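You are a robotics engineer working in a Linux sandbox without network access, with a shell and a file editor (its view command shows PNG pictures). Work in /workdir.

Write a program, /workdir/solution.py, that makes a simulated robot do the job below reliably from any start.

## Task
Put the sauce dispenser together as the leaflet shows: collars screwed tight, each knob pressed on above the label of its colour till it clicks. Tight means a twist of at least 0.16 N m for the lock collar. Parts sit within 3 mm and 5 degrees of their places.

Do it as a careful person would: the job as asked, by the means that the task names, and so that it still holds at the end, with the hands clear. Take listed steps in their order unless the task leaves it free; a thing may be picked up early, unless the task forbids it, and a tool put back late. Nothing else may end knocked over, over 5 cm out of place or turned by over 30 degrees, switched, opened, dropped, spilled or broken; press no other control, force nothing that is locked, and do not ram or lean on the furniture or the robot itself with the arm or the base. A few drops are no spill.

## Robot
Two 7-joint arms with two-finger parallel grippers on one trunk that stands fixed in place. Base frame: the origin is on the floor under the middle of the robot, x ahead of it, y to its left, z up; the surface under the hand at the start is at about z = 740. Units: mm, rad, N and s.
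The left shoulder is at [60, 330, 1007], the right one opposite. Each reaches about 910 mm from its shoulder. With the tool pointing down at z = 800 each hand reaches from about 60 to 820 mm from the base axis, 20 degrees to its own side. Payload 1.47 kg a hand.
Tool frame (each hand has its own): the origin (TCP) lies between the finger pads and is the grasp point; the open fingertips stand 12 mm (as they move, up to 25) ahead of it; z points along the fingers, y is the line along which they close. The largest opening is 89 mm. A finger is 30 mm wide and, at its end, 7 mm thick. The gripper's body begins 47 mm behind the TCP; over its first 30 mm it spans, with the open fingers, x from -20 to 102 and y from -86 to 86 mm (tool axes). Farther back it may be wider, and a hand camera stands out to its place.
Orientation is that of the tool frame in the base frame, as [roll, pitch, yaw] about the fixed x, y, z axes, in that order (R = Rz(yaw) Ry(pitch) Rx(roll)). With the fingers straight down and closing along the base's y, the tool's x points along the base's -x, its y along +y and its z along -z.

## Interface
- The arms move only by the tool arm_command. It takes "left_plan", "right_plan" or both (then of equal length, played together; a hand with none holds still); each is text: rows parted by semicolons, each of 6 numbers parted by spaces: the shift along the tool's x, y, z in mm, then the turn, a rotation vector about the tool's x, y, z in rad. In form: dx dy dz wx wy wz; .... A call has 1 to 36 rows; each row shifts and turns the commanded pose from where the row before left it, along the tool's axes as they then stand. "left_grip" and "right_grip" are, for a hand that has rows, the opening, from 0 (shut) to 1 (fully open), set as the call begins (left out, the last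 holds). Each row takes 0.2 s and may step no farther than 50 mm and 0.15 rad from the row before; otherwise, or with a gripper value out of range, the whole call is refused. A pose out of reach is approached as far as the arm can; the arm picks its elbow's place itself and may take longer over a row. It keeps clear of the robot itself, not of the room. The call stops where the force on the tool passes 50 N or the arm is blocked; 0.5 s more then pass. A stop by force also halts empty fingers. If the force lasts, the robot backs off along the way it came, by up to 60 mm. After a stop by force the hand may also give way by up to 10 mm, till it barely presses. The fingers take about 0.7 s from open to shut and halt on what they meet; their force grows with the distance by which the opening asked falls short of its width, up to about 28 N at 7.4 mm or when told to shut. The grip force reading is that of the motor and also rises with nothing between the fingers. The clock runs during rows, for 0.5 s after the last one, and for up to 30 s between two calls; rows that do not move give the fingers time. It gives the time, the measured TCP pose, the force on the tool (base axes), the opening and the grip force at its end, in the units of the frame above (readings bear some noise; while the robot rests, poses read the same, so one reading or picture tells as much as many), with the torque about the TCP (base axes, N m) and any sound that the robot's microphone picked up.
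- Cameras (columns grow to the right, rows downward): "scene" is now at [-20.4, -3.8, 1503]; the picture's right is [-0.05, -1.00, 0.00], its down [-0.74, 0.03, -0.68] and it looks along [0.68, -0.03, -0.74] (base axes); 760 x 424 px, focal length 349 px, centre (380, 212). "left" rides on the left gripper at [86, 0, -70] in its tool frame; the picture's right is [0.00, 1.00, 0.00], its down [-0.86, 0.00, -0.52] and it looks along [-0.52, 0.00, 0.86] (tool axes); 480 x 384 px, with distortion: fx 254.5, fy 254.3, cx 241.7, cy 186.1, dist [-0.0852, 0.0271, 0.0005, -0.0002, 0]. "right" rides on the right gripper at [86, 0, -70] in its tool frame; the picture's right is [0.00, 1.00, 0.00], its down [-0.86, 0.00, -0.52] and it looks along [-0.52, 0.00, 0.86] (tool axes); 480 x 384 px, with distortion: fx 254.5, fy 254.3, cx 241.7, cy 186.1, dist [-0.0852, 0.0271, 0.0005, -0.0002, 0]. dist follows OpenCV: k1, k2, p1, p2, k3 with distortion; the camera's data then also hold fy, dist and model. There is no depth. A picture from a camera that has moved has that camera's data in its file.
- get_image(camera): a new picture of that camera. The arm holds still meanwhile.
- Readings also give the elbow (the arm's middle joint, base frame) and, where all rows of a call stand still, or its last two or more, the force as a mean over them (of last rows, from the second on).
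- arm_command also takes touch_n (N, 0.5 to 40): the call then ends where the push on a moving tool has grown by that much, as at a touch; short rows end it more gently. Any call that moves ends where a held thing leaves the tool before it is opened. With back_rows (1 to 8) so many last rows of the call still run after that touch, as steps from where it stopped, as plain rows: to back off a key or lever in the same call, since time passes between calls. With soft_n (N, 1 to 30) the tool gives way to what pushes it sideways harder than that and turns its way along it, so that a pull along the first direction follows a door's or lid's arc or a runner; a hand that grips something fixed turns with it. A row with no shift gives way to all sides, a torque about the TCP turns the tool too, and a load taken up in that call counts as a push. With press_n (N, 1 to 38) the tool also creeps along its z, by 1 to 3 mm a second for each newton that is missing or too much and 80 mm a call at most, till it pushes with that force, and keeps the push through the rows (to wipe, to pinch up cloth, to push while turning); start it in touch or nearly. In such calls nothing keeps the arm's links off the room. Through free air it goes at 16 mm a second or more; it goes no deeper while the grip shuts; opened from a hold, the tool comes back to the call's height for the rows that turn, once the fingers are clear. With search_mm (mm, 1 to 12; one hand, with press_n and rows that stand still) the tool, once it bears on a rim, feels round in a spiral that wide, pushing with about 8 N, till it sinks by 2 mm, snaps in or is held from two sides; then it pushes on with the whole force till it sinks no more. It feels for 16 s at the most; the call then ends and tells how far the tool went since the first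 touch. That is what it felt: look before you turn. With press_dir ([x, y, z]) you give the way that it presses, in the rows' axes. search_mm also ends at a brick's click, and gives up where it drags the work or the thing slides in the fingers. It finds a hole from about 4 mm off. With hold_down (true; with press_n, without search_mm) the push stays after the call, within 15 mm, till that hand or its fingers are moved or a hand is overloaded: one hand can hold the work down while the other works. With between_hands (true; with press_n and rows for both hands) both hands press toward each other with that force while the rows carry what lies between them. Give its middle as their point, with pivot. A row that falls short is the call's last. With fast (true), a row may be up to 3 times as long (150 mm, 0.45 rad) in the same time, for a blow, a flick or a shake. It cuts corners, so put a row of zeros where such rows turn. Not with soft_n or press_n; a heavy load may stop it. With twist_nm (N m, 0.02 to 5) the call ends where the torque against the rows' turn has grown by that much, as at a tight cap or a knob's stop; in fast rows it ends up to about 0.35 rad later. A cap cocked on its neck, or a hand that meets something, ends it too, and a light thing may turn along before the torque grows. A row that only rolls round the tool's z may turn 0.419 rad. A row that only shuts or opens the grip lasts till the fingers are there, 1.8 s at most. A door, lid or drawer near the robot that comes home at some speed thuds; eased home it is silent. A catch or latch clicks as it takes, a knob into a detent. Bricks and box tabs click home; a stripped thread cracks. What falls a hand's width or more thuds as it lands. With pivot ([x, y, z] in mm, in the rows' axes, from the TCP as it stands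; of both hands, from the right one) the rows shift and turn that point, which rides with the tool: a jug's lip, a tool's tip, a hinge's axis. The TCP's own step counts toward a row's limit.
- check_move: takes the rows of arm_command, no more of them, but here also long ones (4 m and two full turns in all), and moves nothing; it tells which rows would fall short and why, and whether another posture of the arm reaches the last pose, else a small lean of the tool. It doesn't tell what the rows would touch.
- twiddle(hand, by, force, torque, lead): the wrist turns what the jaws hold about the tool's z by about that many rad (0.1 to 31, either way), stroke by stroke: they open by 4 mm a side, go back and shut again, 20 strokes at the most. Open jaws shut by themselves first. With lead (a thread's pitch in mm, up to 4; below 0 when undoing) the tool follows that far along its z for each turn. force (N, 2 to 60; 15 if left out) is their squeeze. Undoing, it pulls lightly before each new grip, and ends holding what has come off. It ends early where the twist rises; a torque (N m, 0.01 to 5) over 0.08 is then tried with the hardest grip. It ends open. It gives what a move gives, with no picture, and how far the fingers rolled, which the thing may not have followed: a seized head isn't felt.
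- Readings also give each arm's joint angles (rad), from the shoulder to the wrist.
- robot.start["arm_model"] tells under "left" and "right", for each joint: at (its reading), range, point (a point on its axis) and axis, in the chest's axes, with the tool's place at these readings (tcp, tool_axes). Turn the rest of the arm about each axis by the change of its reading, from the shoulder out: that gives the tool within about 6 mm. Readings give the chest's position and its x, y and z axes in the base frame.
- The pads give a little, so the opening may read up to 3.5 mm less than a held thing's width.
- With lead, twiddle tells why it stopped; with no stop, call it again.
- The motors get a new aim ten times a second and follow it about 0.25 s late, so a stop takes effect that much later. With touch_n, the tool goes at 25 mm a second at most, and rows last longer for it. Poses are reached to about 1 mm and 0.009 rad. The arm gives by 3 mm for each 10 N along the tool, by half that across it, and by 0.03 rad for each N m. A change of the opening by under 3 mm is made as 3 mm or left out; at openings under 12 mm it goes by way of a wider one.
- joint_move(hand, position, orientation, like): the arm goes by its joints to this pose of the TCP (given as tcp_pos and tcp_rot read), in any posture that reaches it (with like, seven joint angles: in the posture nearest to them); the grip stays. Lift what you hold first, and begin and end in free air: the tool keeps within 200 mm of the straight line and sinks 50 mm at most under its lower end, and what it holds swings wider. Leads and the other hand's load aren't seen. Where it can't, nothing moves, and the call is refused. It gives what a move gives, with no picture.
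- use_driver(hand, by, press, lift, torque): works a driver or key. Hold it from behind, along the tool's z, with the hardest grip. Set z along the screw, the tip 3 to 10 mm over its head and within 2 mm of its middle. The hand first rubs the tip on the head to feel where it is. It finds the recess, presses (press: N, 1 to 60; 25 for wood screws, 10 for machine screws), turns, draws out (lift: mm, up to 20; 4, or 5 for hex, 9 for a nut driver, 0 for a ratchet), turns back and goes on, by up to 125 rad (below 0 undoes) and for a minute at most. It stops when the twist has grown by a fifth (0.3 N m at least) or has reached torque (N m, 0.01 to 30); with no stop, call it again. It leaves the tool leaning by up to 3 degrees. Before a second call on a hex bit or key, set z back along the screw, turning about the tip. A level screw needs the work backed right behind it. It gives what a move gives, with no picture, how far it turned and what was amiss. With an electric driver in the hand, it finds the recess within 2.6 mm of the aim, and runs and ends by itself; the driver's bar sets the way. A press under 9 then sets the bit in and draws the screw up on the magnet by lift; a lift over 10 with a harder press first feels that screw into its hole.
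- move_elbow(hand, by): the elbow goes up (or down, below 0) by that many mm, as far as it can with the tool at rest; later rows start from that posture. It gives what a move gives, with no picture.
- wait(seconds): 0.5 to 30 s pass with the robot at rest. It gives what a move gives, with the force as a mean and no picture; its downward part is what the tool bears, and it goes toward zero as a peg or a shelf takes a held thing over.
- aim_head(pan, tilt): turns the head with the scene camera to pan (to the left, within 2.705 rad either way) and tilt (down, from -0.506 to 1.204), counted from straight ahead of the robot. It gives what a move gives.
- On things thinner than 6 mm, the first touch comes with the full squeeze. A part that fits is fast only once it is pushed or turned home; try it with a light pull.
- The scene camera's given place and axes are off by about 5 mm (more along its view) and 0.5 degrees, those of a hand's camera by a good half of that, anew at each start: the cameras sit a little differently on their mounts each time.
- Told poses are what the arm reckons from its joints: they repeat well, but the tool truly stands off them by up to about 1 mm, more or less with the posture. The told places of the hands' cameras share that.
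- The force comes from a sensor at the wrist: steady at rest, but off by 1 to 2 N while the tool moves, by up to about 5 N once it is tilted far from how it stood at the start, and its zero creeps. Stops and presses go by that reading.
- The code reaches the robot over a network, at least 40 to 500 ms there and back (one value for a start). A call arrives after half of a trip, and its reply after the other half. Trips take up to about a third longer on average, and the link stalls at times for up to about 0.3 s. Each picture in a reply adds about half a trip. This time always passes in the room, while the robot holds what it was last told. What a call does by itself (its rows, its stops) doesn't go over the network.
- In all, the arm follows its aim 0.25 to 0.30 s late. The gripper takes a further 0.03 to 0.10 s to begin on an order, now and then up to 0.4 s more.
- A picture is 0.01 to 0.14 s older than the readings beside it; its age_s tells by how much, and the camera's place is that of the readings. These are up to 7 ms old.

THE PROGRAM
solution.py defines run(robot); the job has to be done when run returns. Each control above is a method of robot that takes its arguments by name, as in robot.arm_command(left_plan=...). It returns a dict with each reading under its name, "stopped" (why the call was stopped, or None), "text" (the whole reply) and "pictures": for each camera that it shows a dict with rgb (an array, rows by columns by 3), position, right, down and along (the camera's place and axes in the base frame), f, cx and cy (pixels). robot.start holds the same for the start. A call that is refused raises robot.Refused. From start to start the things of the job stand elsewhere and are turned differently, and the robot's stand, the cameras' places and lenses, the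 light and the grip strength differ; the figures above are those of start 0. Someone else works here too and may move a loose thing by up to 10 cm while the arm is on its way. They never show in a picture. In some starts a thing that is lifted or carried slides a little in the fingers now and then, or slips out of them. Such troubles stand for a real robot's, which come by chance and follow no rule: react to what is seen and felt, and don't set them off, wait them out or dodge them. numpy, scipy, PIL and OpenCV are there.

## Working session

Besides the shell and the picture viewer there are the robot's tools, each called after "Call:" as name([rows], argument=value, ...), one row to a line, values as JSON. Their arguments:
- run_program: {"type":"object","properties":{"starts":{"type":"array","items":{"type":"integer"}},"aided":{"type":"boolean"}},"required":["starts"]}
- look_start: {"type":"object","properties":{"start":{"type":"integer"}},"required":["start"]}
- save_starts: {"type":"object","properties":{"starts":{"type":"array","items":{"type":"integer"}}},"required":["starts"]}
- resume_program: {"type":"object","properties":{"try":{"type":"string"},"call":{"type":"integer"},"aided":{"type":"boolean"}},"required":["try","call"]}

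Start 0 reads:
t: 0.0
left_tcp_pos: [411.9, 211.5, 1046.3]
left_tcp_rot: [-3.14, 0.0, -3.14]
left_wrist_force: [0.0, 0.0, 0.0]
left_torque: [0.0, 0.0, 0.0]
left_width: 88.7
left_grasp_force: 0.1
left_joint angles: [0.658, -0.384, -0.279, 2.176, -0.105, 1.337, -2.717]
left_elbow: [19.1, 380.2, 1298.0]
right_tcp_pos: [429.7, -171.7, 1022.8]
right_tcp_rot: [3.141, 0.0, 3.141]
right_wrist_force: [0.0, 0.0, 0.0]
right_torque: [0.0, 0.0, 0.0]
right_width: 88.7
right_grasp_force: 0.1
right_joint angles: [1.438, -0.433, -0.874, 2.133, -0.339, 1.311, -2.44]
right_elbow: [88.1, -427.0, 1287.1]
chest position: [-0.0, 0.1, 1006.9]
chest axes: [[1.0, -0.0002, 0.0], [0.0002, 1.0, 0.0], [0.0, 0.0, 1.0]]
head pan, tilt: [-0.047, 0.827]
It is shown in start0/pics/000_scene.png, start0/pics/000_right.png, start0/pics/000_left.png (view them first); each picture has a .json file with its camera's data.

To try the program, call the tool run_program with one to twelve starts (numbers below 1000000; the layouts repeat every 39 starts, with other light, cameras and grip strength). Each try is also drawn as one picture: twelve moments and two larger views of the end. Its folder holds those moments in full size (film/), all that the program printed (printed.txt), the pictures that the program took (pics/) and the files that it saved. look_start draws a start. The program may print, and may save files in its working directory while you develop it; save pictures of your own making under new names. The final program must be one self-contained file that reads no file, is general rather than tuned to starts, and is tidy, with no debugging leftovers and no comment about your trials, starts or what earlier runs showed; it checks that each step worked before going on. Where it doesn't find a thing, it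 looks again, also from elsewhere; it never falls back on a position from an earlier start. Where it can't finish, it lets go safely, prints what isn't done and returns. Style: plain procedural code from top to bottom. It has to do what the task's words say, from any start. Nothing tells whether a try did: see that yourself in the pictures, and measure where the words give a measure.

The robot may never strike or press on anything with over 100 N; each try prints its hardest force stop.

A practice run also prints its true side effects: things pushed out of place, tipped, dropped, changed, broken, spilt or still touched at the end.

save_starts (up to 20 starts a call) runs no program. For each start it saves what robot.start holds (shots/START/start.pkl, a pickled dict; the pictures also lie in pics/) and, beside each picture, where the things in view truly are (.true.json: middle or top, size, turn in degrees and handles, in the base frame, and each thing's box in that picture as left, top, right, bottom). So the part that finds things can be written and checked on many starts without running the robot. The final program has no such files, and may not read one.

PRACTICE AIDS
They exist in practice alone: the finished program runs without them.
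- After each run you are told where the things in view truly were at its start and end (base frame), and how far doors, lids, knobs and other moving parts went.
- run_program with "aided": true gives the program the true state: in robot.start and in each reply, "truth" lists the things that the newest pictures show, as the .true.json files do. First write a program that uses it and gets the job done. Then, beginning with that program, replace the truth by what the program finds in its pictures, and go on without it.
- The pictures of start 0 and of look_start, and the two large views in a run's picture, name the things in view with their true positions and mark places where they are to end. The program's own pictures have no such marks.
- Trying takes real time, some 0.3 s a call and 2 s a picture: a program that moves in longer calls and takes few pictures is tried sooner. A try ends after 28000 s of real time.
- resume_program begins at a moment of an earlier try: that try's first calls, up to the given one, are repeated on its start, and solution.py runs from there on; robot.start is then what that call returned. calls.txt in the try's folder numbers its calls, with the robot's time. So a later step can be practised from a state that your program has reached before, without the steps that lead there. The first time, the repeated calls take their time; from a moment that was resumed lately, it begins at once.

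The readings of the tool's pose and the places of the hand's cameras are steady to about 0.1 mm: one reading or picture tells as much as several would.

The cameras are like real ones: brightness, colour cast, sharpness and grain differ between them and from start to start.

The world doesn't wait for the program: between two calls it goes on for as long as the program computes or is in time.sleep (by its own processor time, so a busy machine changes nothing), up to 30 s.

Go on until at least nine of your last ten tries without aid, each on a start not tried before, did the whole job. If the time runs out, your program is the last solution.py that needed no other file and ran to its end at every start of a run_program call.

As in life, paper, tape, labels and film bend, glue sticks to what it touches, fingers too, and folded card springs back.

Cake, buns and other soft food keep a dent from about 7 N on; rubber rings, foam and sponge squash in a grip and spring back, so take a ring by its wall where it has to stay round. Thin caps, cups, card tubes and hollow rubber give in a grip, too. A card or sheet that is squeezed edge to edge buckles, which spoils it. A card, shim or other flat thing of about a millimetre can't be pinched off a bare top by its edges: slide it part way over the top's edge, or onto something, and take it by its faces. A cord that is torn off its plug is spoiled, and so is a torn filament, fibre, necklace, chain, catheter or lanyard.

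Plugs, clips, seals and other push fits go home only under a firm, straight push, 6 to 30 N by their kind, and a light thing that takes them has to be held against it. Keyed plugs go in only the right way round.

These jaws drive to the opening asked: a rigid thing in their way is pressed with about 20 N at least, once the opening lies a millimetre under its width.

```bash
cd /workdir; ls -laR . | head -50; cat start0/pics/*.json; nproc; free -g; python3 -c "import cv2, scipy, numpy; print(cv2.__version__, scipy.__version__, numpy.__version__)"; pip list 2>/dev/null
```

```text
.:
total 16
drwxr-xr-x  4 agent agent 4096 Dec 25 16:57 .
drwxr-xr-x 22 root  root  4096 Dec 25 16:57 ..
drwxr-xr-x  2 agent agent 4096 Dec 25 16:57 pics
drwxr-xr-x  3 agent agent 4096 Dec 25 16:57 start0

./pics:
total 8
drwxr-xr-x 2 agent agent 4096 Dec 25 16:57 .
drwxr-xr-x 4 agent agent 4096 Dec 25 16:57 ..

./start0:
total 12
drwxr-xr-x 3 agent agent 4096 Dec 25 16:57 .
drwxr-xr-x 4 agent agent 4096 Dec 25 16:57 ..
drwxr-xr-x 2 agent agent 4096 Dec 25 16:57 pics

./start0/pics:
total 972
drwxr-xr-x 2 agent agent   4096 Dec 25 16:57 .
drwxr-xr-x 3 agent agent   4096 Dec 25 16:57 ..
-rw-r--r-- 1 agent agent    270 Jan  1  1970 000_left.json
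-rw-r--r-- 1 agent agent 259736 Jan  1  1970 000_left.png
-rw-r--r-- 1 agent agent    274 Jan  1  1970 000_right.json
-rw-r--r-- 1 agent agent 243625 Jan  1  1970 000_right.png
-rw-r--r-- 1 agent agent    196 Jan  1  1970 000_scene.json
-rw-r--r-- 1 agent agent 466044 Jan  1  1970 000_scene.png
{"position": [324.4, 213.3, 1115.9], "right": [-0.002, 1.0, 0.001], "down": [0.8558, 0.0012, 0.5172], "along": [0.5172, 0.0018, -0.8559], "f": 254.5, "cx": 241.7, "cy": 186.1, "fy": 254.3, "dist": [-0.0852, 0.0271, 0.0005, -0.0002, 0], "model": "radial", "age_s": 0.021}{"position": [342.8, -170.8, 1093.2], "right": [-0.0007, 1.0, 0.0022], "down": [0.8556, -0.0005, 0.5176], "along": [0.5176, 0.0023, -0.8556], "f": 254.5, "cx": 241.7, "cy": 186.1, "fy": 254.3, "dist": [-0.0852, 0.0271, 0.0005, -0.0002, 0], "model": "radial", "age_s": 0.035}{"position": [-20.4, -3.8, 1503.0], "right": [-0.0466, -0.9989, 0.0], "down": [-0.7356, 0.0343, -0.6766], "along": [0.6758, -0.0316, -0.7364], "f": 349.1, "cx": 380.0, "cy": 212.0, "age_s": 0.026}2
               total        used        free      shared  buff/cache   available
Mem:               3           0           3           0           0           3
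Swap:              0           0           0
4.12.0 1.16.1 2.3.5
```

View /workdir/start0/pics/000_scene.png

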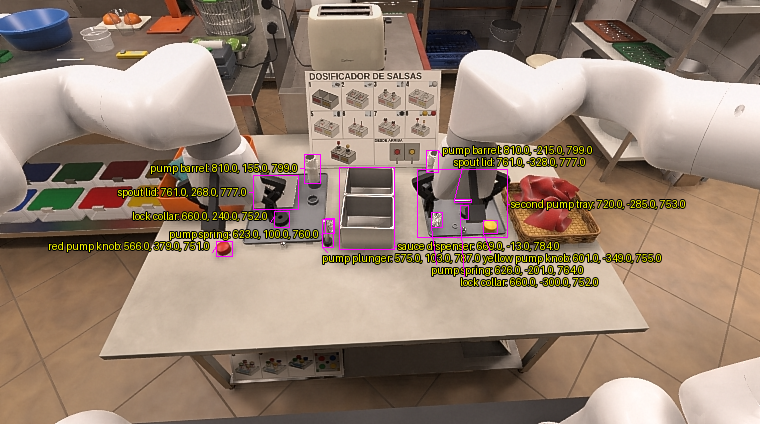

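View /workdir/start0/pics/000_right.png

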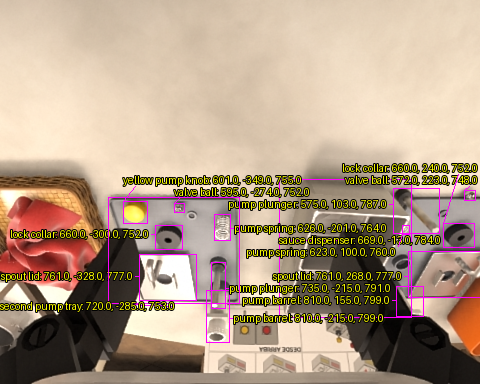

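View /workdir/start0/pics/000_left.png

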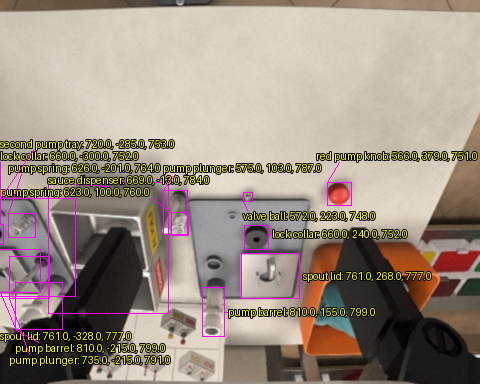

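Call:
save_starts(starts=[0,1,2,3,4,5,6,7,8,9,10,11,12,13,14,15,16,17,18,19])

```text
shots/0: start.pkl, pics/000_scene.true.json, pics/000_right.true.json, pics/000_left.true.json
shots/1: start.pkl, pics/000_scene.true.json, pics/000_right.true.json, pics/000_left.true.json
shots/2: start.pkl, pics/000_scene.true.json, pics/000_right.true.json, pics/000_left.true.json
shots/3: start.pkl, pics/000_scene.true.json, pics/000_right.true.json, pics/000_left.true.json
shots/4: start.pkl, pics/000_scene.true.json, pics/000_right.true.json, pics/000_left.true.json
shots/5: start.pkl, pics/000_scene.true.json, pics/000_right.true.json, pics/000_left.true.json
shots/6: start.pkl, pics/000_scene.true.json, pics/000_right.true.json, pics/000_left.true.json
shots/7: start.pkl, pics/000_scene.true.json, pics/000_right.true.json, pics/000_left.true.json
shots/8: start.pkl, pics/000_scene.true.json, pics/000_right.true.json, pics/000_left.true.json
shots/9: start.pkl, pics/000_scene.true.json, pics/000_right.true.json, pics/000_left.true.json
shots/10: start.pkl, pics/000_scene.true.json, pics/000_right.true.json, pics/000_left.true.json
shots/11: start.pkl, pics/000_scene.true.json, pics/000_right.true.json, pics/000_left.true.json
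shots/12: start.pkl, pics/000_scene.true.json, pics/000_right.true.json, pics/000_left.true.json
shots/13: start.pkl, pics/000_scene.true.json, pics/000_right.true.json, pics/000_left.true.json
shots/14: start.pkl, pics/000_scene.true.json, pics/000_right.true.json, pics/000_left.true.json
shots/15: start.pkl, pics/000_scene.true.json, pics/000_right.true.json, pics/000_left.true.json
shots/16: start.pkl, pics/000_scene.true.json, pics/000_right.true.json, pics/000_left.true.json
shots/17: start.pkl, pics/000_scene.true.json, pics/000_right.true.json, pics/000_left.true.json
shots/18: start.pkl, pics/000_scene.true.json, pics/000_right.true.json, pics/000_left.true.json
shots/19: start.pkl, pics/000_scene.true.json, pics/000_right.true.json, pics/000_left.true.json
```

Call:
look_start(start=1)

```text
t: 0.0
left_tcp_pos: [360.5, 154.1, 1106.1]
left_tcp_rot: [-3.14, 0.001, -3.14]
left_wrist_force: [0.0, 0.0, 0.0]
left_torque: [0.0, 0.0, 0.0]
left_width: 88.8
left_grasp_force: 0.1
left_joint angles: [1.065, -0.48, -0.398, 2.056, -0.18, 1.532, -2.424]
left_elbow: [33.0, 420.9, 1289.1]
right_tcp_pos: [437.9, -150.0, 1050.8]
right_tcp_rot: [-3.142, 0.0, 3.14]
right_wrist_force: [0.0, 0.0, 0.0]
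right_torque: [0.0, 0.0, 0.0]
right_width: 88.8
right_grasp_force: 0.1
right_joint angles: [1.452, -0.34, -0.864, 2.011, -0.262, 1.365, -2.468]
right_elbow: [92.0, -400.0, 1295.1]
chest position: [0.2, -0.0, 1007.1]
chest axes: [[1.0, -0.0002, 0.0], [0.0002, 1.0, 0.0], [0.0, 0.0, 1.0]]
head pan, tilt: [-0.005, 0.902]
pictures: runs/002_start1/pics/000_scene.png, runs/002_start1/pics/000_right.png, runs/002_start1/pics/000_left.png
```

```bash
cd /workdir; cat shots/0/pics/000_scene.true.json; echo; cat shots/0/pics/000_left.true.json; ls shots/0/pics; python3 -c "
import pickle
d=pickle.load(open('shots/0/start.pkl','rb'))
for k,v in d.items():
    if k=='pictures':
        for c,p in v.items(): print(c,{a:(b if a!='rgb' else b.shape) for a,b in p.items()})
    else: print(k,v)
"
```

```text
{"time_s": 0.0, "things": [{"name": "sauce dispenser", "centre": [669.0, -13.0, 784.0], "size": [240.0, 140.0, 88.0], "yaw": 175.0, "tilt": 0, "foot_top_z": [740.0, 828.0], "box": [339, 167, 394, 249]}, {"name": "spout lid", "centre": [761.0, 268.0, 777.0], "size": [116.0, 168.0, 65.0], "yaw": -90.0, "tilt": 0, "foot_top_z": [744.0, 809.0], "box": [253, 175, 298, 209]}, {"name": "pump barrel", "centre": [810.0, 155.0, 799.0], "size": [40.0, 40.0, 110.0], "yaw": -90.0, "tilt": 0, "foot_top_z": [744.0, 854.0], "box": [304, 154, 320, 183]}, {"name": "valve ball", "centre": [572.0, 223.0, 748.0], "size": [16.0, 16.0, 16.0], "yaw": -10.0, "tilt": 0, "foot_top_z": [740.0, 756.0]}, {"name": "pump spring", "centre": [623.0, 100.0, 760.0], "size": [25.0, 24.0, 40.0], "yaw": -37.0, "tilt": 0, "foot_top_z": [740.0, 780.0], "box": [325, 218, 334, 233]}, {"name": "pump plunger", "centre": [575.0, 103.0, 787.0], "size": [25.0, 25.0, 95.0], "yaw": 162.0, "tilt": 0, "foot_top_z": [740.0, 835.0], "box":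 [322, 219, 333, 247]}, {"name": "spout lid", "centre": [761.0, -328.0, 777.0], "size": [116.0, 168.0, 65.0], "yaw": -90.0, "tilt": 0, "foot_top_z": [744.0, 809.0], "box": [454, 199, 471, 202]}, {"name": "pump barrel", "centre": [810.0, -215.0, 799.0], "size": [40.0, 40.0, 110.0], "yaw": -90.0, "tilt": 0, "foot_top_z": [744.0, 854.0], "box": [426, 150, 438, 172]}, {"name": "valve ball", "centre": [595.0, -274.0, 752.0], "size": [16.0, 16.0, 16.0], "yaw": -73.0, "tilt": 0, "foot_top_z": [744.0, 760.0]}, {"name": "pump spring", "centre": [626.0, -201.0, 764.0], "size": [25.0, 24.0, 40.0], "yaw": 153.0, "tilt": 0, "foot_top_z": [744.0, 784.0], "box": [431, 212, 442, 227]}, {"name": "pump plunger", "centre": [735.0, -215.0, 791.0], "size": [25.0, 25.0, 95.0], "yaw": -90.0, "tilt": 0, "foot_top_z": [744.0, 839.0]}, {"name": "lock collar", "centre": [660.0, 240.0, 752.0], "size": [44.0, 42.0, 17.0], "yaw": -90.0, "tilt": 0, "foot_top_z": [744.0, 761.0], "box": [274, 211, 289, 227]}, {"name": "red pump knob", "centre": [566.0, 379.0, 751.0], "size": [36.0, 36.0, 23.0], "yaw": -132.0, "tilt": 0, "foot_top_z": [740.0, 763.0], "box": [216, 241, 232, 256]}, {"name": "lock collar", "centre": [660.0, -300.0, 752.0], "size": [44.0, 42.0, 17.0], "yaw": -90.0, "tilt": 0, "foot_top_z": [744.0, 761.0], "box": [460, 205, 468, 219]}, {"name": "yellow pump knob", "centre": [601.0, -349.0, 755.0], "size": [36.0, 36.0, 23.0], "yaw": 151.0, "tilt": 0, "foot_top_z": [744.0, 767.0], "box": [483, 220, 497, 233]}, {"name": "second pump tray", "centre": [720.0, -285.0, 753.0], "size": [220.0, 280.0, 26.0], "yaw": -90.0, "tilt": 0, "foot_top_z": [740.0, 766.0], "box": [417, 169, 507, 237]}]}
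{"time_s": 0.0, "things": [{"name": "sauce dispenser", "centre": [669.0, -13.0, 784.0], "size": [240.0, 140.0, 88.0], "yaw": 175.0, "tilt": 0, "foot_top_z": [740.0, 828.0], "box": [48, 182, 168, 313]}, {"name": "spout lid", "centre": [761.0, 268.0, 777.0], "size": [116.0, 168.0, 65.0], "yaw": -90.0, "tilt": 0, "foot_top_z": [744.0, 809.0], "box": [241, 253, 299, 298]}, {"name": "pump barrel", "centre": [810.0, 155.0, 799.0], "size": [40.0, 40.0, 110.0], "yaw": -90.0, "tilt": 0, "foot_top_z": [744.0, 854.0], "box": [202, 287, 224, 336]}, {"name": "valve ball", "centre": [572.0, 223.0, 748.0], "size": [16.0, 16.0, 16.0], "yaw": -10.0, "tilt": 0, "foot_top_z": [740.0, 756.0], "box": [243, 192, 252, 201]}, {"name": "pump spring", "centre": [623.0, 100.0, 760.0], "size": [25.0, 24.0, 40.0], "yaw": -37.0, "tilt": 0, "foot_top_z": [740.0, 780.0], "box": [171, 212, 188, 235]}, {"name": "pump plunger", "centre": [575.0, 103.0, 787.0], "size": [25.0, 25.0, 95.0], "yaw": 162.0, "tilt": 0, "foot_top_z": [740.0, 835.0], "box": [163, 190, 187, 234]}, {"name": "spout lid", "centre": [761.0, -328.0, 777.0], "size": [116.0, 168.0, 65.0], "yaw": -90.0, "tilt": 0, "foot_top_z": [744.0, 809.0], "box": [-7, 249, 40, 292]}, {"name": "pump barrel", "centre": [810.0, -215.0, 799.0], "size": [40.0, 40.0, 110.0], "yaw": -90.0, "tilt": 0, "foot_top_z": [744.0, 854.0], "box": [15, 282, 62, 329]}, {"name": "valve ball", "centre": [595.0, -274.0, 752.0], "size": [16.0, 16.0, 16.0], "yaw": -73.0, "tilt": 0, "foot_top_z": [744.0, 760.0]}, {"name": "pump spring", "centre": [626.0, -201.0, 764.0], "size": [25.0, 24.0, 40.0], "yaw": 153.0, "tilt": 0, "foot_top_z": [744.0, 784.0], "box": [8, 213, 35, 237]}, {"name": "pump plunger", "centre": [735.0, -215.0, 791.0], "size": [25.0, 25.0, 95.0], "yaw": -90.0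, "tilt": 0, "foot_top_z": [744.0, 839.0], "box": [9, 256, 49, 298]}, {"name": "lock collar", "centre": [660.0, 240.0, 752.0], "size": [44.0, 42.0, 17.0], "yaw": -90.0, "tilt": 0, "foot_top_z": [744.0, 761.0], "box": [244, 225, 268, 249]}, {"name": "red pump knob", "centre": [566.0, 379.0, 751.0], "size": [36.0, 36.0, 23.0], "yaw": -132.0, "tilt": 0, "foot_top_z": [740.0, 763.0], "box": [327, 182, 351, 205]}, {"name": "lock collar", "centre": [660.0, -300.0, 752.0], "size": [44.0, 42.0, 17.0], "yaw": -90.0, "tilt": 0, "foot_top_z": [744.0, 761.0], "box": [-8, 224, 3, 244]}, {"name": "yellow pump knob", "centre": [601.0, -349.0, 755.0], "size": [36.0, 36.0, 23.0], "yaw": 151.0, "tilt": 0, "foot_top_z": [744.0, 767.0]}, {"name": "second pump tray", "centre": [720.0, -285.0, 753.0], "size": [220.0, 280.0, 26.0], "yaw": -90.0, "tilt": 0, "foot_top_z": [740.0, 766.0], "box": [-8, 198, 75, 296]}]}000_left.json
000_left.png
000_left.true.json
000_right.json
000_right.png
000_right.true.json
000_scene.json
000_scene.png
000_scene.true.json
stopped None
text t: 0.0
left_tcp_pos: [411.9, 211.5, 1046.3]
left_tcp_rot: [-3.14, 0.0, -3.14]
left_wrist_force: [0.0, 0.0, 0.0]
left_torque: [0.0, 0.0, 0.0]
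left_width: 88.7
left_grasp_force: 0.1
left_joint angles: [0.658, -0.384, -0.279, 2.176, -0.105, 1.337, -2.717]
left_elbow: [19.1, 380.2, 1298.0]
right_tcp_pos: [429.7, -171.7, 1022.8]
right_tcp_rot: [3.141, 0.0, 3.141]
right_wrist_force: [0.0, 0.0, 0.0]
right_torque: [0.0, 0.0, 0.0]
right_width: 88.7
right_grasp_force: 0.1
right_joint angles: [1.438, -0.433, -0.874, 2.133, -0.339, 1.311, -2.44]
right_elbow: [88.1, -427.0, 1287.1]
chest position: [-0.0, 0.1, 1006.9]
chest axes: [[1.0, -0.0002, 0.0], [0.0002, 1.0, 0.0], [0.0, 0.0, 1.0]]
head pan, tilt: [-0.047, 0.827]
t 0.0
left_tcp_pos [411.9, 211.5, 1046.3]
left_tcp_rot [-3.14, 0.0, -3.14]
left_wrist_force [0.0, 0.0, 0.0]
left_torque [0.0, 0.0, 0.0]
left_width 88.7
left_grasp_force 0.1
left_joint angles [0.658, -0.384, -0.279, 2.176, -0.105, 1.337, -2.717]
left_elbow [19.1, 380.2, 1298.0]
right_tcp_pos [429.7, -171.7, 1022.8]
right_tcp_rot [3.141, 0.0, 3.141]
right_wrist_force [0.0, 0.0, 0.0]
right_torque [0.0, 0.0, 0.0]
right_width 88.7
right_grasp_force 0.1
right_joint angles [1.438, -0.433, -0.874, 2.133, -0.339, 1.311, -2.44]
right_elbow [88.1, -427.0, 1287.1]
chest position [-0.0, 0.1, 1006.9]
chest axes [[1.0, -0.0002, 0.0], [0.0002, 1.0, 0.0], [0.0, 0.0, 1.0]]
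head pan, tilt [-0.047, 0.827]
scene {'position': array([ -20.4,   -3.8, 1503. ]), 'right': array([-0.0466, -0.9989,  0.    ]), 'down': array([-0.7356,  0.0343, -0.6766]), 'along': array([ 0.6758, -0.0316, -0.7364]), 'f': 349.1, 'cx': 380.0, 'cy': 212.0, 'age_s': 0.026, 'rgb': (424, 760, 3)}
right {'position': array([ 342.8, -170.8, 1093.2]), 'right': array([-7.0e-04,  1.0e+00,  2.2e-03]), 'down': array([ 8.556e-01, -5.000e-04,  5.176e-01]), 'along': array([ 0.5176,  0.0023, -0.8556]), 'f': 254.5, 'cx': 241.7, 'cy': 186.1, 'fy': 254.3, 'dist': array([-0.0852,  0.0271,  0.0005, -0.0002,  0.    ]), 'model': 'radial', 'age_s': 0.035, 'rgb': (384, 480, 3)}
left {'position': array([ 324.4,  213.3, 1115.9]), 'right': array([-0.002,  1.   ,  0.001]), 'down': array([0.8558, 0.0012, 0.5172]), 'along': array([ 0.5172,  0.0018, -0.8559]), 'f': 254.5, 'cx': 241.7, 'cy': 186.1, 'fy': 254.3, 'dist': array([-0.0852,  0.0271,  0.0005, -0.0002,  0.    ]), 'model': 'radial', 'age_s': 0.021, 'rgb': (384, 480, 3)}
arm_model {'left': {'at': [0.65781, -0.38362, -0.27855, 2.17643, -0.10489, 1.33657, -2.71713], 'range': [[-3.05433, 3.05433], [-2.02458, 2.05949], [-3.05433, 3.05433], [-0.05236, 3.15905], [-3.05433, 3.05433], [-1.65806, 3.10669], [-3.05433, 3.05433]], 'point': [[60.0, 330.0, 0.0], [60.0, 330.0, 0.0], [-26.8, 397.1, 271.7], [19.1, 379.9, 290.6], [342.5, 243.1, 286.1], [342.5, 243.1, 286.1], [411.8, 211.8, 189.1]], 'axis': [[0.0, 0.0, -1.0], [0.6114, 0.7913, 0.0], [0.2962, -0.2289, -0.9273], [0.3861, 0.9167, -0.1029], [-0.8869, 0.3996, 0.232], [0.4105, 0.9118, -0.0011], [0.0003, 0.001, 1.0]], 'slides': [False, False, False, False, False, False, False], 'tcp': [411.7, 211.7, 39.3], 'tool_axes': [[-1.0, -0.0013, 0.0003], [-0.0013, 1.0, -0.001], [-0.0003, -0.001, -1.0]]}, 'right': {'at':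 [1.4378, -0.43214, -0.87493, 2.13367, -0.33912, 1.31039, -2.44032], 'range': [[-3.05433, 3.05433], [-2.02458, 2.05949], [-3.05433, 3.05433], [-0.05236, 3.15905], [-3.05433, 3.05433], [-1.65806, 3.10669], [-3.05433, 3.05433]], 'point': [[60.0, -330.0, 0.0], [60.0, -330.0, 0.0], [43.7, -451.6, 266.1], [87.7, -426.7, 280.2], [371.6, -220.7, 262.6], [371.6, -220.7, 262.6], [429.7, -171.7, 165.6]], 'axis': [[0.0, 0.0, 1.0], [-0.9912, 0.1327, 0.0], [-0.0556, -0.4151, 0.9081], [-0.5429, 0.7758, 0.3214], [0.7383, 0.6233, -0.2575], [-0.6451, 0.7641, 0.0], [0.0, 0.0, -1.0]], 'slides': [False, False, False, False, False, False, False], 'tcp': [429.7, -171.7, 15.8], 'tool_axes': [[-1.0, 0.0002, 0.0], [0.0002, 1.0, 0.0], [0.0, 0.0, -1.0]]}}
```

View /workdir/runs/002_start1/pics/000_scene.png

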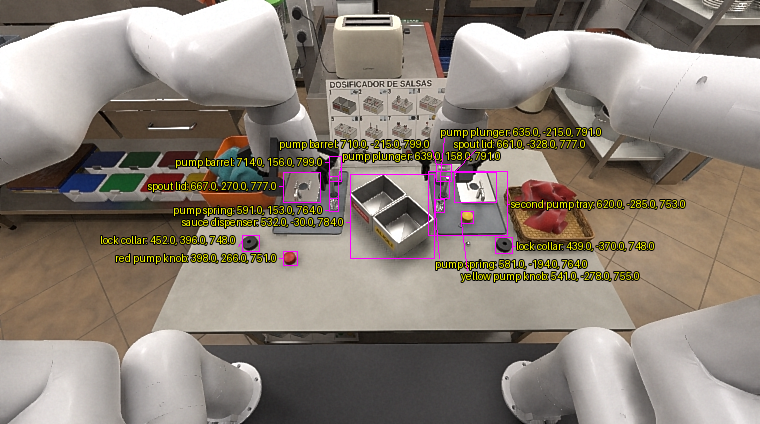

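Call:
save_starts(starts=[20,21,22,23,24,25,26,27,28,29,30,31,32,33,34,35,36,37,38])

```text
shots/20: start.pkl, pics/000_scene.true.json, pics/000_right.true.json, pics/000_left.true.json
shots/21: start.pkl, pics/000_scene.true.json, pics/000_right.true.json, pics/000_left.true.json
shots/22: start.pkl, pics/000_scene.true.json, pics/000_right.true.json, pics/000_left.true.json
shots/23: start.pkl, pics/000_scene.true.json, pics/000_right.true.json, pics/000_left.true.json
shots/24: start.pkl, pics/000_scene.true.json, pics/000_right.true.json, pics/000_left.true.json
shots/25: start.pkl, pics/000_scene.true.json, pics/000_right.true.json, pics/000_left.true.json
shots/26: start.pkl, pics/000_scene.true.json, pics/000_right.true.json, pics/000_left.true.json
shots/27: start.pkl, pics/000_scene.true.json, pics/000_right.true.json, pics/000_left.true.json
shots/28: start.pkl, pics/000_scene.true.json, pics/000_right.true.json, pics/000_left.true.json
shots/29: start.pkl, pics/000_scene.true.json, pics/000_right.true.json, pics/000_left.true.json
shots/30: start.pkl, pics/000_scene.true.json, pics/000_right.true.json, pics/000_left.true.json
shots/31: start.pkl, pics/000_scene.true.json, pics/000_right.true.json, pics/000_left.true.json
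shots/32: start.pkl, pics/000_scene.true.json, pics/000_right.true.json, pics/000_left.true.json
shots/33: start.pkl, pics/000_scene.true.json, pics/000_right.true.json, pics/000_left.true.json
shots/34: start.pkl, pics/000_scene.true.json, pics/000_right.true.json, pics/000_left.true.json
shots/35: start.pkl, pics/000_scene.true.json, pics/000_right.true.json, pics/000_left.true.json
shots/36: start.pkl, pics/000_scene.true.json, pics/000_right.true.json, pics/000_left.true.json
shots/37: start.pkl, pics/000_scene.true.json, pics/000_right.true.json, pics/000_left.true.json
shots/38: start.pkl, pics/000_scene.true.json, pics/000_right.true.json, pics/000_left.true.json
```

```bash
cd /workdir; mkdir -p tools; cat > tools/lay.py <<'E'
import json,sys,glob,pickle
for s in range(0,39):
    try: d=pickle.load(open(f'shots/{s}/start.pkl','rb'))
    except Exception: continue
    th={}
    for c in ('scene','left','right'):
        for t in json.load(open(f'shots/{s}/pics/000_{c}.true.json'))['things']:
            th[(t['name'],tuple(t['centre']))]=t
    print(s, 'L',d['left_tcp_pos'],'R',d['right_tcp_pos'],d['pictures']['scene']['position'],d['pictures']['scene']['f'],d['pictures']['left']['f'])
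    print('   '+'; '.join(f"{k[0].replace('pump ','')} {int(k[1][0])},{int(k[1][1])},{int(k[1][2])} y{int(t['yaw'])}"+(f" T{t['tilt']}" if t['tilt'] else '') for k,t in sorted(th.items())))
E
python3 tools/lay.py | head -40
```

```text
0 L [411.9, 211.5, 1046.3] R [429.7, -171.7, 1022.8] [ -20.4   -3.8 1503. ] 349.1 254.5
   lock collar 660,-300,752 y-90; lock collar 660,240,752 y-90; barrel 810,-215,799 y-90; barrel 810,155,799 y-90; plunger 575,103,787 y162; plunger 735,-215,791 y-90; spring 623,100,760 y-37; spring 626,-201,764 y153; red knob 566,379,751 y-132; sauce dispenser 669,-13,784 y175; second tray 720,-285,753 y-90; spout lid 761,-328,777 y-90; spout lid 761,268,777 y-90; valve ball 572,223,748 y-10; valve ball 595,-274,752 y-73; yellow knob 601,-349,755 y151
1 L [360.5, 154.1, 1106.1] R [437.9, -150.0, 1050.8] [-2.450e+01 -4.000e-01  1.497e+03] 290.7 254.5
   lock collar 439,-370,748 y92; lock collar 452,396,748 y-123; barrel 710,-215,799 y-90; barrel 714,156,799 y-91; plunger 635,-215,791 y-90; plunger 639,158,791 y-91; spring 581,-194,764 y-68; spring 591,153,764 y138; red knob 398,266,751 y177; sauce dispenser 532,-30,784 y-142; second tray 620,-285,753 y-90; spout lid 661,-328,777 y-90; spout lid 667,270,777 y-91; valve ball 443,-264,748 y-43; valve ball 559,282,752 y-112; yellow knob 541,-278,755 y176
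2 L [373.1, 117.9, 1098.7] R [423.7, -186.8, 1036.3] [-2.3300e+01  9.0000e-01  1.4985e+03] 288.2 254.5
   lock collar 508,-309,752 y42; lock collar 519,182,752 y173; barrel 710,-265,799 y-90; barrel 710,105,799 y-90; plunger 600,125,791 y-88; plunger 635,-265,791 y-90; spring 510,113,764 y-116; spring 546,-253,764 y100; red knob 516,326,751 y-127; sauce dispenser 554,-80,784 y-94; second tray 620,-335,753 y-90; spout lid 661,-378,777 y-90; spout lid 661,218,777 y-90; valve ball 412,222,748 y-103; valve ball 508,-420,752 y-47; yellow knob 436,-361,751 y76
3 L [432.3, 163.7, 1011.2] R [405.9, -222.1, 1093.7] [ -22.1   -2.1 1500.5] 300.6 254.5
   first tray 684,161,753 y-90; lock collar 490,-345,748 y-119; lock collar 624,176,752 y-90; barrel 762,-267,799 y-89; barrel 774,91,799 y-90; plunger 644,-274,791 y-61; plunger 672,72,791 y-55; spring 576,-251,764 y148; spring 614,99,764 y2; red knob 515,135,751 y-161; sauce dispenser 685,-82,784 y166; spout lid 714,-381,777 y-89; spout lid 725,204,777 y-90; valve ball 518,185,748 y-118; valve ball 562,-416,752 y150; yellow knob 509,-419,751 y-110
4 L [421.8, 190.3, 1062.3] R [355.8, -163.5, 1108.6] [ -21.5    5.5 1501.4] 351.3 254.5
   first tray 675,276,753 y-92; lock collar 496,-214,748 y-110; lock collar 512,253,748 y47; barrel 760,-165,799 y-90; barrel 762,203,799 y-92; plunger 654,203,791 y-28; plunger 660,-149,791 y-146; spring 567,-184,764 y-150; spring 570,206,764 y78; red knob 455,357,751 y-107; sauce dispenser 612,16,784 y-93; spout lid 711,-278,777 y-90; spout lid 717,318,777 y-92; valve ball 514,-279,748 y92; valve ball 590,301,752 y120; yellow knob 572,-253,755 y-167
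5 L [373.9, 115.2, 1075.8] R [425.5, -265.8, 1024.9] [ -13.9   -5.2 1515.1] 310.3 254.5
   lock collar 547,355,748 y-65; lock collar 610,-350,752 y-90; barrel 760,-265,799 y-90; barrel 763,80,799 y-92; plunger 596,-244,791 y11; plunger 688,83,791 y-92; spring 513,-272,760 y-154; spring 645,96,764 y50; red knob 489,200,751 y-175; sauce dispenser 671,-81,784 y-13; second tray 670,-335,753 y-90; spout lid 711,-378,777 y-90; spout lid 718,195,777 y-92; valve ball 481,251,748 y-28; valve ball 519,-347,748 y17; yellow knob 580,-410,755 y-90
6 L [394.1, 242.3, 1092.3] R [422.5, -188.9, 1046.6] [ -21.5    3.2 1501.3] 259.0 254.5
   lock collar 487,247,748 y19; lock collar 610,-250,752 y-90; barrel 760,-165,799 y-90; barrel 760,205,799 y-90; plunger 692,-110,787 y101; plunger 692,149,787 y19; spring 594,-161,764 y73; spring 595,220,764 y-72; red knob 465,318,751 y176; sauce dispenser 672,9,784 y-10; second tray 670,-235,753 y-90; spout lid 711,-278,777 y-90; spout lid 711,318,777 y-90; valve ball 517,-239,748 y-143; valve ball 544,292,752 y-37; yellow knob 511,-322,751 y-9
7 L [346.3, 183.4, 1104.1] R [355.9, -163.0, 1090.7] [ -24.4   -3.4 1497.2] 319.3 254.5
   lock collar 516,-257,752 y5; lock collar 534,376,748 y-1; barrel 710,-215,799 y-90; barrel 710,155,799 y-90; plunger 500,-191,791 y-75; plunger 635,155,791 y-90; spring 565,-210,764 y-90; spring 576,163,764 y106; red knob 399,367,751 y129; sauce dispenser 562,-29,784 y145; spout lid 661,-328,777 y-90; spout lid 661,268,777 y-90; valve ball 462,-340,748 y111; valve ball 470,354,748 y92; yellow knob 530,-360,755 y-90
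8 L [426.9, 255.1, 1095.5] R [436.1, -155.9, 1063.6] [ -23.3   16.9 1501. ] 280.6 254.5
   lock collar 533,432,748 y-88; lock collar 660,-200,752 y-90; barrel 769,-125,799 y14; barrel 810,255,799 y-90; plunger 566,-97,787 y12; plunger 668,231,791 y-155; spring 599,256,764 y119; spring 632,-138,764 y-29; red knob 546,345,751 y59; sauce dispenser 640,67,784 y11; second tray 720,-185,753 y-90; spout lid 761,-228,777 y-90; spout lid 761,368,777 y-90; valve ball 593,-214,752 y-78; valve ball 596,479,748 y58; yellow knob 545,-166,751 y-112
9 L [426.2, 179.8, 1067.3] R [357.4, -159.9, 1100.1] [ -24.2   -4.4 1497.6] 271.8 254.5
   first tray 620,275,753 y-90; lock collar 560,-250,752 y-90; lock collar 560,290,752 y-90; barrel 509,199,799 y-39; barrel 674,-154,799 y54; plunger 589,-158,791 y77; plunger 635,205,791 y-90; spring 468,-179,760 y-87; spring 565,200,764 y-90; red knob 458,271,751 y-59; sauce dispenser 570,21,784 y-93; spout lid 661,-278,777 y-90; spout lid 661,318,777 y-90; valve ball 439,-291,748 y-89; valve ball 449,326,748 y75; yellow knob 503,-321,755 y54
10 L [387.2, 58.8, 1085.7] R [401.9, -229.0, 1064.8] [ -22.5  -10.2 1500.7] 297.2 254.5
   lock collar 610,-400,752 y-90; lock collar 610,198,752 y-17; barrel 760,-315,799 y-90; barrel 760,55,799 y-90; plunger 685,55,791 y-90; plunger 705,-337,791 y-67; spring 549,34,764 y172; spring 567,-291,764 y-122; red knob 474,185,751 y-1; sauce dispenser 605,-147,784 y1; second tray 670,-385,753 y-90; spout lid 711,-428,777 y-90; spout lid 711,168,777 y-90; valve ball 540,223,752 y-103 T57; valve ball 558,-396,752 y-18; yellow knob 488,-372,751 y114
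11 L [425.4, 182.1, 1055.7] R [420.7, -193.4, 1026.4] [-2.310e+01  8.000e-01  1.499e+03] 295.4 254.5
   lock collar 488,-375,748 y156; lock collar 502,264,748 y107; barrel 623,135,799 y-134; barrel 642,-195,799 y153; plunger 685,155,791 y-90; plunger 707,-239,791 y-57; spring 547,-207,764 y110; spring 554,148,764 y140; red knob 547,361,751 y-42; sauce dispenser 635,-30,784 y-90; second tray 670,-285,753 y-90; spout lid 711,-328,777 y-90; spout lid 711,268,777 y-90; valve ball 497,319,748 y2; valve ball 505,-325,748 y-104; yellow knob 490,-279,751 y71
12 L [410.7, 213.6, 1074.5] R [448.6, -114.2, 1037.6] [ -21.3    3.4 1501.7] 306.1 254.5
   lock collar 480,288,748 y68; lock collar 490,-318,748 y16; barrel 760,-165,799 y-90; barrel 760,205,799 y-90; plunger 653,-173,791 y1; plunger 659,186,791 y-33; spring 550,-166,764 y18; spring 705,182,764 y78; red knob 489,363,751 y150; sauce dispenser 620,22,784 y-17; second tray 670,-235,753 y-90; spout lid 711,-278,777 y-90; spout lid 711,318,777 y-90; valve ball 546,-258,752 y-141; valve ball 569,283,752 y-7; yellow knob 485,-249,751 y19
13 L [445.1, 127.2, 1054.7] R [424.0, -185.5, 1066.4] [ -21.9   -4.4 1500.8] 281.9 254.5
   first tray 670,175,753 y-90; lock collar 610,-350,752 y-90; lock collar 610,190,752 y-90; barrel 760,-265,799 y-90; barrel 760,105,799 y-90; plunger 685,-265,791 y-90; plunger 685,105,791 y-90; spring 550,-249,764 y-76; spring 615,100,764 y-90; red knob 576,337,751 y-171; sauce dispenser 568,-86,784 y-31; spout lid 711,-378,777 y-90; spout lid 711,218,777 y-90; valve ball 572,-405,752 y46; valve ball 573,243,752 y110; yellow knob 512,-342,751 y-39
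14 L [423.8, 185.4, 1018.0] R [441.9, -137.1, 1051.9] [-2.3400e+01  6.0000e-01  1.4985e+03] 338.2 254.5
   first tray 620,225,753 y-90; lock collar 534,310,752 y-7; lock collar 560,-300,752 y-90; barrel 710,-215,799 y-90; barrel 710,155,799 y-90; plunger 592,-198,791 y36; plunger 599,164,791 y-145; spring 516,102,760 y-36; spring 534,-213,764 y-41; red knob 496,413,751 y-19; sauce dispenser 583,-49,784 y164; spout lid 661,-328,777 y-90; spout lid 661,268,777 y-90; valve ball 428,271,748 y-152; valve ball 470,-329,748 y60; yellow knob 460,-257,751 y149
15 L [374.3, 578.5, 1080.0] R [447.1, -215.3, 1080.0] [ -22.4   -3.  1499.9] 254.7 254.5
   lock collar 491,-309,748 y-63; lock collar 565,341,748 y-108; barrel 566,93,799 y100; barrel 760,-265,799 y-90; plunger 650,-251,791 y47; plunger 658,132,791 y178; spring 580,-253,764 y134; spring 700,131,764 y-30; red knob 553,244,755 y144; sauce dispenser 582,-64,784 y12; second tray 670,-335,753 y-90; spout lid 711,-378,777 y-90; spout lid 711,218,777 y-90; valve ball 453,236,748 y124; valve ball 588,-346,752 y-30; yellow knob 498,-387,751 y-45
16 L [385.3, 69.3, 1098.0] R [434.4, -276.1, 1106.2] [ -24.3   -2.7 1497.3] 305.1 254.5
   lock collar 436,-448,748 y-70; lock collar 566,127,752 y-88; barrel 718,-307,799 y-90; barrel 718,47,799 y-88; plunger 512,58,791 y138; plunger 643,-307,791 y-90; spring 574,37,764 y-88; spring 590,-326,764 y101; red knob 419,182,751 y-27; sauce dispenser 544,-135,784 y170; second tray 629,-377,753 y-90; spout lid 665,158,777 y-88; spout lid 670,-420,777 y-90; valve ball 442,-366,748 y26; valve ball 526,300,748 y-52; yellow knob 512,-449,755 y3
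17 L [366.3, 139.4, 1088.9] R [430.5, -170.7, 1060.8] [ -24.2  -11.6 1498.5] 277.2 254.5
   lock collar 527,184,752 y-153; lock collar 560,-350,752 y-90; barrel 710,-265,799 y-90; barrel 710,105,799 y-90; plunger 635,-265,791 y-90; plunger 635,105,791 y-90; spring 560,86,764 y-157; spring 594,-268,764 y-15; red knob 530,250,755 y-90; sauce dispenser 629,-53,784 y165; second tray 620,-335,753 y-90; spout lid 661,-378,777 y-90; spout lid 661,218,777 y-90; valve ball 426,238,748 y-90 T12; valve ball 517,-335,752 y-91; yellow knob 450,-361,751 y109
18 L [372.0, 122.4, 1074.7] R [422.8, -325.9, 1014.0] [ -22.1   -8.6 1500.9] 261.9 254.5
   lock collar 619,-451,752 y43; lock collar 625,310,748 y-76; barrel 612,53,799 y-65; barrel 810,-315,799 y-90; plunger 623,-306,791 y156; plunger 714,78,791 y134; spring 665,-310,764 y-90; spring 760,32,764 y69; red knob 561,199,751 y-55; sauce dispenser 697,-127,784 y-94; second tray 720,-385,753 y-90; spout lid 761,-428,777 y-90; spout lid 761,168,777 y-90; valve ball 519,145,748 y-73; valve ball 617,-398,752 y-106; yellow knob 536,-425,751 y151
19 L [369.1, 129.8, 1111.2] R [439.7, -142.7, 1032.8] [ -22.3    5.9 1500.2] 261.8 254.5
   lock collar 472,383,748 y-48; lock collar 560,-300,752 y-90; barrel 710,-215,799 y-90; barrel 710,155,799 y-90; plunger 571,144,791 y-98; plunger 635,-215,791 y-90; spring 508,134,764 y-176; spring 591,-194,764 y-111; red knob 527,255,755 y37; sauce dispenser 614,-29,784 y99; second tray 620,-285,753 y-90; spout lid 661,-328,777 y-90; spout lid 661,268,777 y-90; valve ball 407,298,748 y77; valve ball 550,-255,752 y-23; yellow knob 505,-317,755 y13Traceback (most recent call last):
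  File "/workdir/tools/lay.py", line 10, in <module>
    print('   '+'; '.join(f"{k[0].replace('pump ','')} {int(k[1][0])},{int(k[1][1])},{int(k[1][2])} y{int(t['yaw'])}"+(f" T{t['tilt']}" if t['tilt'] else '') for k,t in sorted(th.items())))
                ~~~~~~~~~^^^^^^^^^^^^^^^^^^^^^^^^^^^^^^^^^^^^^^^^^^^^^^^^^^^^^^^^^^^^^^^^^^^^^^^^^^^^^^^^^^^^^^^^^^^^^^^^^^^^^^^^^^^^^^^^^^^^^^^^^^^^^^^^^^^^^^^^^^^^^^^^^^^^^^^^^^^^^^^^^^^
  File "/workdir/tools/lay.py", line 10, in <genexpr>
    print('   '+'; '.join(f"{k[0].replace('pump ','')} {int(k[1][0])},{int(k[1][1])},{int(k[1][2])} y{int(t['yaw'])}"+(f" T{t['tilt']}" if t['tilt'] else '') for k,t in sorted(th.items())))
                                                                                                          ~^^^^^^^
KeyError: 'yaw'
```

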